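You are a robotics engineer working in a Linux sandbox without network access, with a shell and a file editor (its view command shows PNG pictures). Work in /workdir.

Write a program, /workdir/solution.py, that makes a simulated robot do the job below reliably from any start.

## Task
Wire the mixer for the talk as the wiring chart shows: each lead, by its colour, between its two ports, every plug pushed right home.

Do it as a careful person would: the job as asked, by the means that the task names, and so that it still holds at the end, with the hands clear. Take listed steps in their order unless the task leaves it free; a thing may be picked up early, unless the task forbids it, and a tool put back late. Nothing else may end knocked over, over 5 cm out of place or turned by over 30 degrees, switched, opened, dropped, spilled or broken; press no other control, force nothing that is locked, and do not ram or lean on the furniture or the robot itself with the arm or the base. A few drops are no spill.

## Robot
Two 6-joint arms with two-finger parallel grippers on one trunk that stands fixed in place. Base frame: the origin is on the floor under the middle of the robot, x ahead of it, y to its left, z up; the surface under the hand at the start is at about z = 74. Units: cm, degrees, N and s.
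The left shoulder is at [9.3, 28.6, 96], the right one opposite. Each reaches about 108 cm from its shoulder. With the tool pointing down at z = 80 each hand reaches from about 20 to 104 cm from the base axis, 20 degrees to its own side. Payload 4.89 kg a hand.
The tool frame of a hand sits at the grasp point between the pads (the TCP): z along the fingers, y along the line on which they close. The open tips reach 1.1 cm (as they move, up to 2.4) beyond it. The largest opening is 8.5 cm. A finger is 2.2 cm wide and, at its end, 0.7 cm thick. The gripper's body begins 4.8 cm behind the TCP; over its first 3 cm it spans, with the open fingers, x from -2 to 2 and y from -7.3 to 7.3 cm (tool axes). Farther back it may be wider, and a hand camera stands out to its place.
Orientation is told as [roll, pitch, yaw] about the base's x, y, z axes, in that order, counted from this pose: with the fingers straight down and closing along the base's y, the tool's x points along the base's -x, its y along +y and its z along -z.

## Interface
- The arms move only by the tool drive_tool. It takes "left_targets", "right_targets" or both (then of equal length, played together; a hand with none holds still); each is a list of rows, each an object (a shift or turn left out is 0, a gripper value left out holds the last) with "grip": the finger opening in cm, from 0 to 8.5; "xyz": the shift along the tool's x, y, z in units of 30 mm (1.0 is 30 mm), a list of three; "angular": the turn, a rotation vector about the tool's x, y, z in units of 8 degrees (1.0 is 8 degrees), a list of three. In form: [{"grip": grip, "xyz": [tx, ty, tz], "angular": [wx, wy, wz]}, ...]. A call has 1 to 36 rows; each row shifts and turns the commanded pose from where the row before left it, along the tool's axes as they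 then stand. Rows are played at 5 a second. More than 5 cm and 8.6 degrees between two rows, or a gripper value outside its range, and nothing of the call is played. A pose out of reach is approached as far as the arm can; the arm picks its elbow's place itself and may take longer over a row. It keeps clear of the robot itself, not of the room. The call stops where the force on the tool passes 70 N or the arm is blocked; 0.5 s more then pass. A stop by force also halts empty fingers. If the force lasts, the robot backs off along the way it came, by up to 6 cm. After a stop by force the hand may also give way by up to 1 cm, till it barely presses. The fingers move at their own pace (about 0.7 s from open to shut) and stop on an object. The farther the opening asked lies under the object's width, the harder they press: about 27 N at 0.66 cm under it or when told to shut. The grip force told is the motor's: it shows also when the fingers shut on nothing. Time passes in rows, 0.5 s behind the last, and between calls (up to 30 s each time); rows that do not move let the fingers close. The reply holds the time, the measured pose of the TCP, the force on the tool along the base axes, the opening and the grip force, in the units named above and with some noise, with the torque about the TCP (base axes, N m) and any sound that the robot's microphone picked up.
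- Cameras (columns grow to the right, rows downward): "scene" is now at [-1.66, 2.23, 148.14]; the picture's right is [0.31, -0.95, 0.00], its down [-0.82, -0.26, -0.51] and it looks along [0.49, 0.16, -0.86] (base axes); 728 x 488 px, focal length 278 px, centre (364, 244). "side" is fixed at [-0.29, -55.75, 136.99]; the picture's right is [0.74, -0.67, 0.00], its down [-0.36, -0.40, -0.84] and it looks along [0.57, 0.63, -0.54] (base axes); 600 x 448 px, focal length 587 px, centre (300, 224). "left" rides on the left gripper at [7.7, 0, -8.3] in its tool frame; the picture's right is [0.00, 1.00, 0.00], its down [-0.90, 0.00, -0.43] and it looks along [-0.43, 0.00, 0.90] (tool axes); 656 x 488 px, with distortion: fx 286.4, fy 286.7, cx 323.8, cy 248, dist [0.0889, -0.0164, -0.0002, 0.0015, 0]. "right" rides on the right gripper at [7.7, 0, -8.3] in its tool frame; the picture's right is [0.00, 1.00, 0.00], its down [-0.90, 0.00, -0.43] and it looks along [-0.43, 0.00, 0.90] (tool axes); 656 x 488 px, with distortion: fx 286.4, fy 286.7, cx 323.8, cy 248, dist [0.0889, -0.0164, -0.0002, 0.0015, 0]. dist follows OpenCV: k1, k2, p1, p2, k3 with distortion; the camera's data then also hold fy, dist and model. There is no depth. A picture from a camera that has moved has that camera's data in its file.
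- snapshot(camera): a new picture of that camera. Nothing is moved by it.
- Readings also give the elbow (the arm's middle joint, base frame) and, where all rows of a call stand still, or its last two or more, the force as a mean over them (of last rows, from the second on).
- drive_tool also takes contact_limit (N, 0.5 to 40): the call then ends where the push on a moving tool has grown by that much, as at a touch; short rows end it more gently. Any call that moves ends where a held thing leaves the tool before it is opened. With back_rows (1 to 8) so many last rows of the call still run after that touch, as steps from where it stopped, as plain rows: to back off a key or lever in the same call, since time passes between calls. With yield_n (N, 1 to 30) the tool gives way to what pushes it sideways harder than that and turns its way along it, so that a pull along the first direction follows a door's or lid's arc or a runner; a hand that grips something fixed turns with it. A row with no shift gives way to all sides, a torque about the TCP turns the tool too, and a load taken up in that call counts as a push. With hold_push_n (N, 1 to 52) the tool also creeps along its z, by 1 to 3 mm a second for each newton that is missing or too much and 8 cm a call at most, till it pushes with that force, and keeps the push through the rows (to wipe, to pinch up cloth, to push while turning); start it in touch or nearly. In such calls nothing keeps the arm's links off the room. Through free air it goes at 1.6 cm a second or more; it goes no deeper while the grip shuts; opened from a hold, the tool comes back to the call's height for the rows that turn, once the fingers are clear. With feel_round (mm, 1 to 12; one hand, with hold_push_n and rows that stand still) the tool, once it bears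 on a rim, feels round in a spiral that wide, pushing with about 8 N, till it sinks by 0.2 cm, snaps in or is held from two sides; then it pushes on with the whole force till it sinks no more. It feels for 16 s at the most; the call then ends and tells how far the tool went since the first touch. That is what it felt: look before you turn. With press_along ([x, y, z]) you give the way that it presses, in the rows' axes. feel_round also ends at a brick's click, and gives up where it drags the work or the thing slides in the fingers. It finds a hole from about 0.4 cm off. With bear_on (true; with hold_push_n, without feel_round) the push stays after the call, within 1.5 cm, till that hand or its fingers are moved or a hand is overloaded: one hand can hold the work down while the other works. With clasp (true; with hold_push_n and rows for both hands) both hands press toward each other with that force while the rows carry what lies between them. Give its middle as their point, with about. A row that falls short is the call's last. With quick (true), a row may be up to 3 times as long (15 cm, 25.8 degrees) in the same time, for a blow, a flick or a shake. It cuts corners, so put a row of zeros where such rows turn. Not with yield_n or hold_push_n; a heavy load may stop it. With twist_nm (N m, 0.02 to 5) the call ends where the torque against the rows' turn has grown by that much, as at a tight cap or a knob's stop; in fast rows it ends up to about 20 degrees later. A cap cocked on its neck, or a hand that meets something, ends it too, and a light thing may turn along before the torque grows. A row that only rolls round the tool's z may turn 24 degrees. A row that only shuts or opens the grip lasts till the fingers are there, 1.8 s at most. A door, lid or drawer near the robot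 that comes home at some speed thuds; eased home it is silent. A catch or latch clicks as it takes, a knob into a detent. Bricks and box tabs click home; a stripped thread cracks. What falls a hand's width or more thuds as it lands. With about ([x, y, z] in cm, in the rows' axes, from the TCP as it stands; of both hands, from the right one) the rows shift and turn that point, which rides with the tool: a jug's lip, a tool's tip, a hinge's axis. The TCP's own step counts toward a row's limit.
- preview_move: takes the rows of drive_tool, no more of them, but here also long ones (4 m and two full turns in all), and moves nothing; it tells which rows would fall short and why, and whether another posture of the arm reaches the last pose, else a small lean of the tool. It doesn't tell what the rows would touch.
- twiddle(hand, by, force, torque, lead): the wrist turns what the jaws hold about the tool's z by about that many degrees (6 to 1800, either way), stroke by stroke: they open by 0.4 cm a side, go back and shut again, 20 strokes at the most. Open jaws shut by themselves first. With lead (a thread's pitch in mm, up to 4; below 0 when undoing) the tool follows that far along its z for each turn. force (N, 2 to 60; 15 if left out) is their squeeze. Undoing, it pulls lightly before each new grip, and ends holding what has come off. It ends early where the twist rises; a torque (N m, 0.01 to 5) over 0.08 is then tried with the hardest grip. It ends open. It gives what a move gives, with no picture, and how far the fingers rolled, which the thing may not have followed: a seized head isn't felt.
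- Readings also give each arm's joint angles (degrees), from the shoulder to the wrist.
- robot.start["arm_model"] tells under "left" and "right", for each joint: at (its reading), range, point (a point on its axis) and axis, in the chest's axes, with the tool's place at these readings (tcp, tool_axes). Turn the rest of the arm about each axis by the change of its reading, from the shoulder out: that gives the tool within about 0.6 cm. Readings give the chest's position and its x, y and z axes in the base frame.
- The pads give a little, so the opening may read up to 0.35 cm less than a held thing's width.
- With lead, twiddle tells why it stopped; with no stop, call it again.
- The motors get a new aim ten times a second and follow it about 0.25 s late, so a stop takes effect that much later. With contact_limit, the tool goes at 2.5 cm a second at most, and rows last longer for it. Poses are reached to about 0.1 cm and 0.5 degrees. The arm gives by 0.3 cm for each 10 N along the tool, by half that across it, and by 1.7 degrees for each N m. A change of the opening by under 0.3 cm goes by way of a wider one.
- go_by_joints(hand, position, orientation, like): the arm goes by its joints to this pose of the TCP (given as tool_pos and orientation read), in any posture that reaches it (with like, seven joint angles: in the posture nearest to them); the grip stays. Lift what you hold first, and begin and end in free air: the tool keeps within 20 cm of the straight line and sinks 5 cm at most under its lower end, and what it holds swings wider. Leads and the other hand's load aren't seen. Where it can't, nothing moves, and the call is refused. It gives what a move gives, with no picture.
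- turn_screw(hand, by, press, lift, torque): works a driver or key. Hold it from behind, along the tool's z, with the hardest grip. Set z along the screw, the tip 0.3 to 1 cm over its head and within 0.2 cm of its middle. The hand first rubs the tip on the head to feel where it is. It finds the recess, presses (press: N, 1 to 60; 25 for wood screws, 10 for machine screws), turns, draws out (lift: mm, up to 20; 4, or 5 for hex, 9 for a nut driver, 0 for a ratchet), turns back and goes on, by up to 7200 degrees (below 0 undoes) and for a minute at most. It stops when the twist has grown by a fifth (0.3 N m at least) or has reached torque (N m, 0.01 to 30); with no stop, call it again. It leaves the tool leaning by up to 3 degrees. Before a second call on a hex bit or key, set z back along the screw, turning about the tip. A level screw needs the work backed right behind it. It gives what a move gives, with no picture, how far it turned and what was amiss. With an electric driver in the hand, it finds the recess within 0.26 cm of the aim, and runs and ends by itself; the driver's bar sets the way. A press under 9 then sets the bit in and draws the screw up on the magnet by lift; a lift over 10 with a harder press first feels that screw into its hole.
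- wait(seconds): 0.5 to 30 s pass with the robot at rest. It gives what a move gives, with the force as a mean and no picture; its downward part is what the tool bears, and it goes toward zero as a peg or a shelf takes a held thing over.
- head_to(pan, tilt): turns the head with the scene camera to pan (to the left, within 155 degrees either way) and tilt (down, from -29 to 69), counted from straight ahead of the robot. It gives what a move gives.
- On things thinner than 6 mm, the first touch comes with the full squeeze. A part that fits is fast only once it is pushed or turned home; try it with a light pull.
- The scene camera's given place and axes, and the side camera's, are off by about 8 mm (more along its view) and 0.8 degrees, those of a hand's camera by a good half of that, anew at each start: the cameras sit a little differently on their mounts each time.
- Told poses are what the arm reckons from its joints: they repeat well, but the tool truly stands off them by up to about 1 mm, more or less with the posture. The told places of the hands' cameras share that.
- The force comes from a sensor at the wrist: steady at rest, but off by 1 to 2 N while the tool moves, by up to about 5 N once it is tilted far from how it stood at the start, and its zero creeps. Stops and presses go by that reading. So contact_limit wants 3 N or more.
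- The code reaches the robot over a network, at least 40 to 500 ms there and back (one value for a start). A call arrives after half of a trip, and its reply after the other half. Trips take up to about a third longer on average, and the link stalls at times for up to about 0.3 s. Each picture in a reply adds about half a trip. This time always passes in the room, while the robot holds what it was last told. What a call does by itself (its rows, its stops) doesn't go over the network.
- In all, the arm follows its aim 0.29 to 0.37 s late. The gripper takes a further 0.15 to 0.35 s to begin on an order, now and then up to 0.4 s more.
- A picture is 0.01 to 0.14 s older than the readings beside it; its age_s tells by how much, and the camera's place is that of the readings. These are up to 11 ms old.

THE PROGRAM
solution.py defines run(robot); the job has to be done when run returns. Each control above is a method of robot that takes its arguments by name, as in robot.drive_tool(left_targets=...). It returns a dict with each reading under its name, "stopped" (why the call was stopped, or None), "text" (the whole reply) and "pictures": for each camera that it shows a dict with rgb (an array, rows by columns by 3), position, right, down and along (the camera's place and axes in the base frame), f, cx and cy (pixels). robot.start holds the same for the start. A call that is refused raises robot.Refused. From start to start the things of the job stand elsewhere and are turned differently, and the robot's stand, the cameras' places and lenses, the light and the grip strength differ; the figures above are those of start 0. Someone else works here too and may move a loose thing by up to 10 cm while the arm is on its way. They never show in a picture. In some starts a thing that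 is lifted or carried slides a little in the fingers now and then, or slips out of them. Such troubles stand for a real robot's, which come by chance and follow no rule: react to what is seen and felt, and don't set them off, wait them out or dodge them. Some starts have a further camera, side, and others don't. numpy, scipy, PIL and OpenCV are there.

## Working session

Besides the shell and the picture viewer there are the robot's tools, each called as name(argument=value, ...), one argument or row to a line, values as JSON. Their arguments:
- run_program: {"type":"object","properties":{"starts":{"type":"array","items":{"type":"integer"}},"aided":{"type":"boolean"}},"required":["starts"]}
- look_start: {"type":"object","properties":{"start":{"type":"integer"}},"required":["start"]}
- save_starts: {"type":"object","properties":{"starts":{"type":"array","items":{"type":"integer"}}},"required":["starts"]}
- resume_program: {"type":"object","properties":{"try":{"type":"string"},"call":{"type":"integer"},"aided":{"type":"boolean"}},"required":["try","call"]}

Start 0 reads:
clock: 0.0
left_tool_pos: [67.45, 43.57, 107.5]
left_orientation: [0.0, 0.0, 0.0]
left_ft_force: [0.0, 0.0, 0.0]
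left_wrist_torque: [0.0, 0.0, 0.0]
left_gripper_width: 8.51
left_grasp_force: 0.0
left_joint angles: [-14.0, 15.2, 0.0, 82.5, 97.8, 90.0, -14.1]
left_elbow: [16.99, 44.01, 136.99]
right_tool_pos: [55.32, -9.03, 102.42]
right_orientation: [0.0, 0.0, 0.0]
right_ft_force: [0.0, 0.0, 0.0]
right_wrist_torque: [0.0, 0.0, 0.0]
right_gripper_width: 8.51
right_grasp_force: 0.1
right_joint angles: [20.7, 13.7, 0.0, 92.1, 105.9, 90.0, 20.7]
right_elbow: [15.21, -37.8, 137.31]
chest position: [0.0, -0.01, 96.0]
chest axes: [[1.0, 0.0, 0.0], [0.0, 1.0, 0.0], [0.0, 0.0, 1.0]]
head pan, tilt: [17.8, 59.3]
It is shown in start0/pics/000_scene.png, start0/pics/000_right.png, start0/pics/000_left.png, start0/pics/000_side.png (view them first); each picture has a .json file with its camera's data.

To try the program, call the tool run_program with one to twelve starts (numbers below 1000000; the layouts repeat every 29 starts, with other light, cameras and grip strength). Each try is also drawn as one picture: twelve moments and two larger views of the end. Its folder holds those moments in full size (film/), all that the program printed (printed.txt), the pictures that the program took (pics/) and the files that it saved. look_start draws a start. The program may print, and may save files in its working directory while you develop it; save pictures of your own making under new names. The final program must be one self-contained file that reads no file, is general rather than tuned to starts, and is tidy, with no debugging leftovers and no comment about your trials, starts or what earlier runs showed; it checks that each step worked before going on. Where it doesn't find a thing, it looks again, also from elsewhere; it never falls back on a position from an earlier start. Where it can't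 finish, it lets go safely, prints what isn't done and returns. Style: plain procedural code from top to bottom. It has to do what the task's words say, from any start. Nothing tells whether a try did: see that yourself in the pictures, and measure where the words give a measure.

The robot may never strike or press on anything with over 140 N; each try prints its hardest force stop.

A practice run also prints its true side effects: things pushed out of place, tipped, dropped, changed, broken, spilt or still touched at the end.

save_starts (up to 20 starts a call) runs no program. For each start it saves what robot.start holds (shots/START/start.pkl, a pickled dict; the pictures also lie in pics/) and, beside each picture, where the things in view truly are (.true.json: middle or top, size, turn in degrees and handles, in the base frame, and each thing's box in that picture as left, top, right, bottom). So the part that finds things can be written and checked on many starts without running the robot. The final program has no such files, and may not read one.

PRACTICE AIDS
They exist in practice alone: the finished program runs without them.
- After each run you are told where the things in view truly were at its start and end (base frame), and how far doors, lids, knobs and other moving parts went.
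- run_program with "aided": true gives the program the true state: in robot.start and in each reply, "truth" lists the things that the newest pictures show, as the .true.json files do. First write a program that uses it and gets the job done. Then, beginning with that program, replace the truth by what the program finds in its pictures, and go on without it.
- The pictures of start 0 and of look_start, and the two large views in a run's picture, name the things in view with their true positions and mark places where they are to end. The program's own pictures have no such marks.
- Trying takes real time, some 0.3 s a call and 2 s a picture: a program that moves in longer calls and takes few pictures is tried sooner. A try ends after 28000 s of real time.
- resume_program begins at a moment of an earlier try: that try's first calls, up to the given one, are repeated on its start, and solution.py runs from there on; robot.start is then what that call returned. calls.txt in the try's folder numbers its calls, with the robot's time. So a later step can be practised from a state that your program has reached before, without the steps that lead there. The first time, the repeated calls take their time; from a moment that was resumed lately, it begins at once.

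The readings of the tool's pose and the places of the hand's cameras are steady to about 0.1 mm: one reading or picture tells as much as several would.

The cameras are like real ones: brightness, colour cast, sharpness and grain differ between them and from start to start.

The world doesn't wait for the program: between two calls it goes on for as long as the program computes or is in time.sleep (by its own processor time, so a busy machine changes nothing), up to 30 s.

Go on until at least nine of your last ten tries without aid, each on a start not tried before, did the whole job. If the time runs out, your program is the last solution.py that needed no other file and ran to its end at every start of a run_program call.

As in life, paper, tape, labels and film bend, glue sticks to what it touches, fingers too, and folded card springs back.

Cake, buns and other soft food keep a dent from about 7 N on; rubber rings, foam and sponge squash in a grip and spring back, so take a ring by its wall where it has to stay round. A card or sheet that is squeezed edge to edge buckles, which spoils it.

```bash
cd /workdir; ls -laR . | head -50; cat start0/pics/*.json; nproc; free -g; python3 -c "import cv2, scipy, numpy; print(cv2.__version__, scipy.__version__, numpy.__version__)"
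```

```text
.:
total 16
drwxr-xr-x  4 agent agent 4096 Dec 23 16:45 .
drwxr-xr-x 22 root  root  4096 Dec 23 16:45 ..
drwxr-xr-x  2 agent agent 4096 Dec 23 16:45 pics
drwxr-xr-x  3 agent agent 4096 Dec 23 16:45 start0

./pics:
total 8
drwxr-xr-x 2 agent agent 4096 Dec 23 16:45 .
drwxr-xr-x 4 agent agent 4096 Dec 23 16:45 ..

./start0:
total 12
drwxr-xr-x 3 agent agent 4096 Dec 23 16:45 .
drwxr-xr-x 4 agent agent 4096 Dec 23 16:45 ..
drwxr-xr-x 2 agent agent 4096 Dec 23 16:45 pics

./start0/pics:
total 1756
drwxr-xr-x 2 agent agent   4096 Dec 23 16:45 .
drwxr-xr-x 3 agent agent   4096 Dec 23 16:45 ..
-rw-r--r-- 1 agent agent    273 Jan  1  1970 000_left.json
-rw-r--r-- 1 agent agent 459908 Jan  1  1970 000_left.png
-rw-r--r-- 1 agent agent    274 Jan  1  1970 000_right.json
-rw-r--r-- 1 agent agent 468144 Jan  1  1970 000_right.png
-rw-r--r-- 1 agent agent    193 Jan  1  1970 000_scene.json
-rw-r--r-- 1 agent agent 463252 Jan  1  1970 000_scene.png
-rw-r--r-- 1 agent agent    195 Jan  1  1970 000_side.json
-rw-r--r-- 1 agent agent 370945 Jan  1  1970 000_side.png
{"position": [59.79, 43.55, 115.73], "right": [0.0001, 1.0, -0.0006], "down": [0.9031, 0.0002, 0.4294], "along": [0.4294, -0.0006, -0.9031], "f": 286.4, "cx": 323.8, "cy": 248.0, "fy": 286.7, "dist": [0.0889, -0.0164, -0.0002, 0.0015, 0], "model": "radial", "age_s": 0.034}{"position": [47.72, -9.15, 110.71], "right": [-0.0002, 1.0, -0.0005], "down": [0.9026, 0.0004, 0.4303], "along": [0.4303, -0.0003, -0.9026], "f": 286.4, "cx": 323.8, "cy": 248.0, "fy": 286.7, "dist": [0.0889, -0.0164, -0.0002, 0.0015, 0], "model": "radial", "age_s": 0.028}{"position": [-1.66, 2.23, 148.14], "right": [0.306, -0.952, 0.0], "down": [-0.8185, -0.2631, -0.5107], "along": [0.4862, 0.1563, -0.8597], "f": 277.9, "cx": 364.0, "cy": 244.0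, "age_s": 0.033}{"position": [-0.29, -55.75, 136.99], "right": [0.7423, -0.6701, 0.0], "down": [-0.3587, -0.3973, -0.8447], "along": [0.566, 0.627, -0.5352], "f": 586.8, "cx": 300.0, "cy": 224.0, "age_s": 0.108}2
               total        used        free      shared  buff/cache   available
Mem:               3           0           3           0           0           3
Swap:              0           0           0
4.12.0 1.16.1 2.3.5
```

View /workdir/start0/pics/000_scene.png

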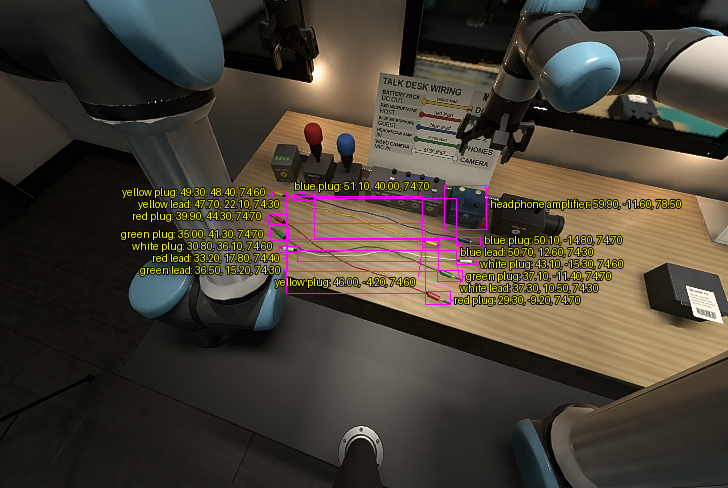

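View /workdir/start0/pics/000_right.png

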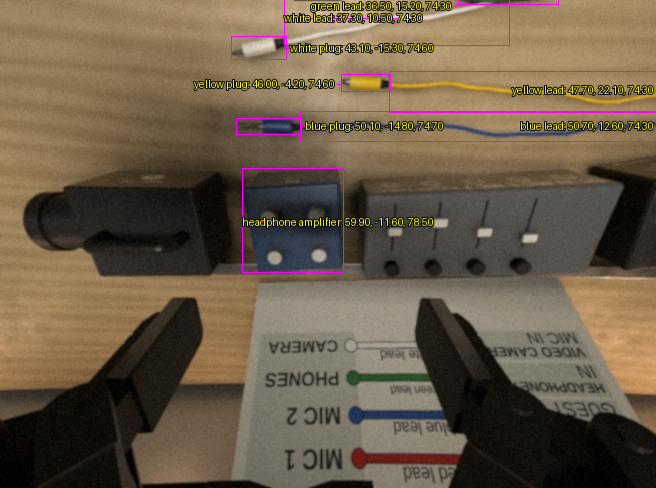

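View /workdir/start0/pics/000_left.png

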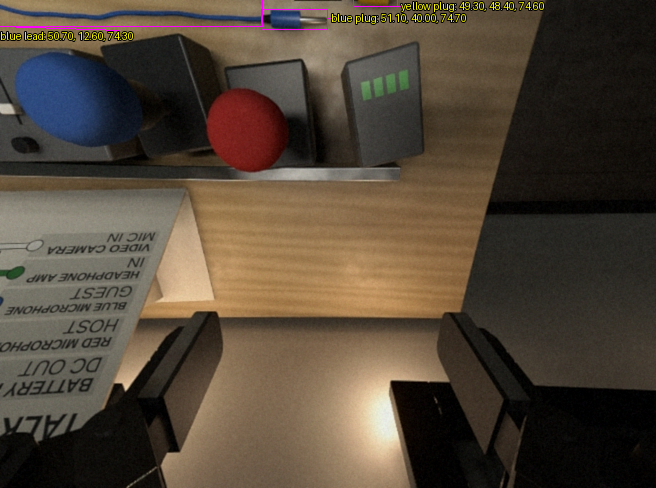

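View /workdir/start0/pics/000_side.png

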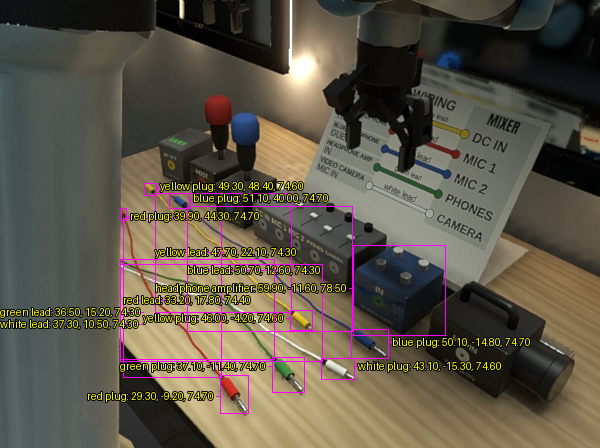

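save_starts(
  starts=[0,1,2,3,4,5,6,7,8,9,10,11,12,13,14,15,16,17,18,19],
)

```text
shots/0: start.pkl, pics/000_scene.true.json, pics/000_right.true.json, pics/000_left.true.json, pics/000_side.true.json
shots/1: start.pkl, pics/000_scene.true.json, pics/000_right.true.json, pics/000_left.true.json, pics/000_side.true.json
shots/2: start.pkl, pics/000_scene.true.json, pics/000_right.true.json, pics/000_left.true.json, pics/000_side.true.json
shots/3: start.pkl, pics/000_scene.true.json, pics/000_right.true.json, pics/000_left.true.json, pics/000_side.true.json
shots/4: start.pkl, pics/000_scene.true.json, pics/000_right.true.json, pics/000_left.true.json, pics/000_side.true.json
shots/5: start.pkl, pics/000_scene.true.json, pics/000_right.true.json, pics/000_left.true.json, pics/000_side.true.json
shots/6: start.pkl, pics/000_scene.true.json, pics/000_right.true.json, pics/000_left.true.json, pics/000_side.true.json
shots/7: start.pkl, pics/000_scene.true.json, pics/000_right.true.json, pics/000_left.true.json, pics/000_side.true.json
shots/8: start.pkl, pics/000_scene.true.json, pics/000_right.true.json, pics/000_left.true.json, pics/000_side.true.json
shots/9: start.pkl, pics/000_scene.true.json, pics/000_right.true.json, pics/000_left.true.json, pics/000_side.true.json
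shots/10: start.pkl, pics/000_scene.true.json, pics/000_right.true.json, pics/000_left.true.json, pics/000_side.true.json
shots/11: start.pkl, pics/000_scene.true.json, pics/000_right.true.json, pics/000_left.true.json, pics/000_side.true.json
shots/12: start.pkl, pics/000_scene.true.json, pics/000_right.true.json, pics/000_left.true.json, pics/000_side.true.json
shots/13: start.pkl, pics/000_scene.true.json, pics/000_right.true.json, pics/000_left.true.json, pics/000_side.true.json
shots/14: start.pkl, pics/000_scene.true.json, pics/000_right.true.json, pics/000_left.true.json, pics/000_side.true.json
shots/15: start.pkl, pics/000_scene.true.json, pics/000_right.true.json, pics/000_left.true.json, pics/000_side.true.json
shots/16: start.pkl, pics/000_scene.true.json, pics/000_right.true.json, pics/000_left.true.json, pics/000_side.true.json
shots/17: start.pkl, pics/000_scene.true.json, pics/000_right.true.json, pics/000_left.true.json, pics/000_side.true.json
shots/18: start.pkl, pics/000_scene.true.json, pics/000_right.true.json, pics/000_left.true.json, pics/000_side.true.json
shots/19: start.pkl, pics/000_scene.true.json, pics/000_right.true.json, pics/000_left.true.json, pics/000_side.true.json
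```

save_starts(
  starts=[20,21,22,23,24,25,26,27,28],
)

```text
shots/20: start.pkl, pics/000_scene.true.json, pics/000_right.true.json, pics/000_left.true.json, pics/000_side.true.json
shots/21: start.pkl, pics/000_scene.true.json, pics/000_right.true.json, pics/000_left.true.json, pics/000_side.true.json
shots/22: start.pkl, pics/000_scene.true.json, pics/000_right.true.json, pics/000_left.true.json, pics/000_side.true.json
shots/23: start.pkl, pics/000_scene.true.json, pics/000_right.true.json, pics/000_left.true.json, pics/000_side.true.json
shots/24: start.pkl, pics/000_scene.true.json, pics/000_right.true.json, pics/000_left.true.json, pics/000_side.true.json
shots/25: start.pkl, pics/000_scene.true.json, pics/000_right.true.json, pics/000_left.true.json, pics/000_side.true.json
shots/26: start.pkl, pics/000_scene.true.json, pics/000_right.true.json, pics/000_left.true.json, pics/000_side.true.json
shots/27: start.pkl, pics/000_scene.true.json, pics/000_right.true.json, pics/000_left.true.json, pics/000_side.true.json
shots/28: start.pkl, pics/000_scene.true.json, pics/000_right.true.json, pics/000_left.true.json, pics/000_side.true.json
```

```bash
cd /workdir; ls -R shots/0; cat shots/0/pics/000_scene.true.json; python3 -c "
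import pickle
s=pickle.load(open('shots/0/start.pkl','rb'))
for k,v in s.items():
    if k=='pictures':
        for c,p in v.items(): print(c,{kk:(vv if kk!='rgb' else vv.shape) for kk,vv in p.items()})
    else: print(k,':',v)
"
```

```text
shots/0:
pics
start.pkl

shots/0/pics:
000_left.json
000_left.png
000_left.true.json
000_right.json
000_right.png
000_right.true.json
000_scene.json
000_scene.png
000_scene.true.json
000_side.json
000_side.png
000_side.true.json
{"time_s": 0.0, "things": [{"name": "yellow lead", "centre": [47.7, 22.1, 74.3], "corners": [[46.1, -1.8, 74.6], [46.1, -1.8, 74.6], [49.1, 46.1, 74.6], [49.1, 46.1, 74.6]], "top_z": 74.6, "box": [286, 196, 422, 241]}, {"name": "yellow plug", "centre": [49.3, 48.4, 74.6], "size": [1.1, 1.1, 5.2], "yaw": 172.0, "tilt": 90, "foot_top_z": [74.0, 75.1], "box": [272, 191, 286, 197]}, {"name": "yellow plug", "centre": [46.0, -4.2, 74.6], "size": [1.1, 1.1, 5.2], "yaw": 4.0, "tilt": 90, "foot_top_z": [74.0, 75.1], "box": [422, 240, 439, 247]}, {"name": "red lead", "centre": [33.2, 17.8, 74.4], "corners": [[29.9, -5.8, 74.7], [29.9, -5.8, 74.7], [39.2, 40.9, 74.7], [39.2, 40.9, 74.7]], "top_z": 74.7, "box": [286, 223, 425, 293]}, {"name": "red plug", "centre": [39.9, 44.3, 74.7], "size": [1.4, 1.4, 7.2], "yaw": 26.0, "tilt": 90, "foot_top_z": [74.0, 75.4], "box": [268, 214, 287, 224]}, {"name": "red plug", "centre": [29.3, -9.2, 74.7], "size": [1.4, 1.4, 7.2], "yaw": -175.0, "tilt": 90, "foot_top_z": [74.0, 75.4], "box": [425, 291, 450, 304]}, {"name": "blue lead", "centre": [50.7, 12.6, 74.3], "corners": [[51.1, 36.6, 74.7], [50.2, -11.4, 74.7], [50.2, -11.4, 74.7], [51.1, 36.6, 74.7]], "top_z": 74.7, "box": [314, 198, 456, 238]}, {"name": "blue plug", "centre": [51.1, 40.0, 74.7], "size": [1.4, 1.4, 7.2], "yaw": -160.0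, "tilt": 90, "foot_top_z": [74.0, 75.4], "box": [294, 193, 314, 200]}, {"name": "blue plug", "centre": [50.1, -14.8, 74.7], "size": [1.4, 1.4, 7.2], "yaw": -6.0, "tilt": 90, "foot_top_z": [74.0, 75.4], "box": [456, 237, 480, 245]}, {"name": "green lead", "centre": [36.5, 15.2, 74.3], "corners": [[33.9, 38.1, 74.7], [37.5, -8.0, 74.7], [37.5, -8.0, 74.7], [33.9, 38.1, 74.7]], "top_z": 74.7, "box": [287, 239, 438, 271]}, {"name": "green plug", "centre": [35.0, 41.3, 74.7], "size": [1.4, 1.4, 7.2], "yaw": -34.0, "tilt": 90, "foot_top_z": [74.0, 75.4], "box": [270, 227, 288, 240]}, {"name": "green plug", "centre": [37.1, -11.4, 74.7], "size": [1.4, 1.4, 7.2], "yaw": 167.0, "tilt": 90, "foot_top_z": [74.0, 75.4], "box": [437, 270, 462, 281]}, {"name": "white lead", "centre": [37.3, 10.5, 74.3], "corners": [[31.2, 33.5, 74.6], [42.6, -12.7, 74.6], [42.6, -12.7, 74.6], [31.2, 33.5, 74.6]], "top_z": 74.6, "box": [297, 250, 456, 261]}, {"name": "white plug", "centre": [30.8, 36.1, 74.6], "size": [1.1, 1.1, 5.6], "yaw": -163.0, "tilt": 90, "foot_top_z": [74.0, 75.1], "box": [279, 246, 297, 252]}, {"name": "white plug", "centre": [43.1, -15.3, 74.6], "size": [1.1, 1.1, 5.6], "yaw": -165.0, "tilt": 90, "foot_top_z": [74.0, 75.1], "box": [456, 259, 476, 264]}, {"name": "headphone amplifier", "centre": [59.9, -11.6, 78.5], "size": [10.0, 10.0, 9.1], "yaw": -86.0, "tilt": 0, "foot_top_z": [74.0, 83.1], "box": [444, 185, 486, 229]}]}stopped : None
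text : clock: 0.0
left_tool_pos: [67.45, 43.57, 107.5]
left_orientation: [0.0, 0.0, 0.0]
left_ft_force: [0.0, 0.0, 0.0]
left_wrist_torque: [0.0, 0.0, 0.0]
left_gripper_width: 8.51
left_grasp_force: 0.0
left_joint angles: [-14.0, 15.2, 0.0, 82.5, 97.8, 90.0, -14.1]
left_elbow: [16.99, 44.01, 136.99]
right_tool_pos: [55.32, -9.03, 102.42]
right_orientation: [0.0, 0.0, 0.0]
right_ft_force: [0.0, 0.0, 0.0]
right_wrist_torque: [0.0, 0.0, 0.0]
right_gripper_width: 8.51
right_grasp_force: 0.1
right_joint angles: [20.7, 13.7, 0.0, 92.1, 105.9, 90.0, 20.7]
right_elbow: [15.21, -37.8, 137.31]
chest position: [0.0, -0.01, 96.0]
chest axes: [[1.0, 0.0, 0.0], [0.0, 1.0, 0.0], [0.0, 0.0, 1.0]]
head pan, tilt: [17.8, 59.3]
clock : 0.0
left_tool_pos : [67.45, 43.57, 107.5]
left_orientation : [0.0, 0.0, 0.0]
left_ft_force : [0.0, 0.0, 0.0]
left_wrist_torque : [0.0, 0.0, 0.0]
left_gripper_width : 8.51
left_grasp_force : 0.0
left_joint angles : [-14.0, 15.2, 0.0, 82.5, 97.8, 90.0, -14.1]
left_elbow : [16.99, 44.01, 136.99]
right_tool_pos : [55.32, -9.03, 102.42]
right_orientation : [0.0, 0.0, 0.0]
right_ft_force : [0.0, 0.0, 0.0]
right_wrist_torque : [0.0, 0.0, 0.0]
right_gripper_width : 8.51
right_grasp_force : 0.1
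right_joint angles : [20.7, 13.7, 0.0, 92.1, 105.9, 90.0, 20.7]
right_elbow : [15.21, -37.8, 137.31]
chest position : [0.0, -0.01, 96.0]
chest axes : [[1.0, 0.0, 0.0], [0.0, 1.0, 0.0], [0.0, 0.0, 1.0]]
head pan, tilt : [17.8, 59.3]
scene {'position': array([ -1.66,   2.23, 148.14]), 'right': array([ 0.306, -0.952,  0.   ]), 'down': array([-0.8185, -0.2631, -0.5107]), 'along': array([ 0.4862,  0.1563, -0.8597]), 'f': 277.9, 'cx': 364.0, 'cy': 244.0, 'age_s': 0.033, 'rgb': (488, 728, 3)}
right {'position': array([ 47.72,  -9.15, 110.71]), 'right': array([-2.e-04,  1.e+00, -5.e-04]), 'down': array([9.026e-01, 4.000e-04, 4.303e-01]), 'along': array([ 4.303e-01, -3.000e-04, -9.026e-01]), 'f': 286.4, 'cx': 323.8, 'cy': 248.0, 'fy': 286.7, 'dist': array([ 0.0889, -0.0164, -0.0002,  0.0015,  0.    ]), 'model': 'radial', 'age_s': 0.028, 'rgb': (488, 656, 3)}
left {'position': array([ 59.79,  43.55, 115.73]), 'right': array([ 1.e-04,  1.e+00, -6.e-04]), 'down': array([9.031e-01, 2.000e-04, 4.294e-01]), 'along': array([ 4.294e-01, -6.000e-04, -9.031e-01]), 'f': 286.4, 'cx': 323.8, 'cy': 248.0, 'fy': 286.7, 'dist': array([ 0.0889, -0.0164, -0.0002,  0.0015,  0.    ]), 'model': 'radial', 'age_s': 0.034, 'rgb': (488, 656, 3)}
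side {'position': array([ -0.29, -55.75, 136.99]), 'right': array([ 0.7423, -0.6701,  0.    ]), 'down': array([-0.3587, -0.3973, -0.8447]), 'along': array([ 0.566 ,  0.627 , -0.5352]), 'f': 586.8, 'cx': 300.0, 'cy': 224.0, 'age_s': 0.108, 'rgb': (448, 600, 3)}
arm_model : {'left': {'at': [-14.04, 15.21, 0.0, 82.54, 97.77, 90.0, -14.05], 'range': [[-170.0, 170.0], [-95.0, 112.0], [0.0, 0.0], [2.0, 164.0], [-66.0, 273.0], [-170.0, 170.0], [-175.0, 175.0]], 'point': [[6.0, 42.0, 0.0], [9.35, 28.61, 0.0], [9.35, 28.61, 0.0], [16.99, 44.03, 41.01], [54.67, 53.45, 35.72], [57.75, 41.13, 35.72], [67.46, 43.56, 25.73]], 'axis': [[0.0, 0.0, -1.0], [-0.2427, 0.9701, 0.0], [0.0, 0.0, 0.0], [-0.2427, 0.9701, 0.0], [0.2427, -0.9701, 0.0], [0.9701, 0.2427, 0.0003], [-0.0003, -0.0001, 1.0]], 'slides': [False, False, False, False, False, False, False], 'tcp': [67.46, 43.56, 11.52], 'tool_axes': [[-1.0, 0.0002, -0.0003], [0.0002, 1.0, 0.0001], [0.0003, 0.0001, -1.0]]}, 'right': {'at': [20.71, 13.72, 0.0, 92.11, 105.87, 90.01, 20.71], 'range': [[-170.0, 170.0], [-95.0, 112.0], [0.0, 0.0], [2.0, 164.0], [-66.0, 273.0], [-170.0, 170.0], [-175.0, 175.0]], 'point': [[6.0, -42.0, 0.0], [1.12, -29.09, 0.0], [1.12, -29.09, 0.0], [15.18, -37.78, 41.29], [50.46, -24.44, 30.59], [45.97, -12.56, 30.59], [55.33, -9.02, 20.6]], 'axis': [[0.0, 0.0, 1.0], [-0.3537, 0.9354, 0.0], [0.0, 0.0, 0.0], [-0.3537, 0.9354, 0.0], [0.3537, -0.9354, 0.0], [-0.9354, -0.3537, -0.0006], [0.0006, 0.0, -1.0]], 'slides': [False, False, False, False, False, False, False], 'tcp': [55.33, -9.02, 6.39], 'tool_axes': [[-1.0, -0.0001, -0.0006], [-0.0001, 1.0, 0.0], [0.0006, 0.0, -1.0]]}}
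```

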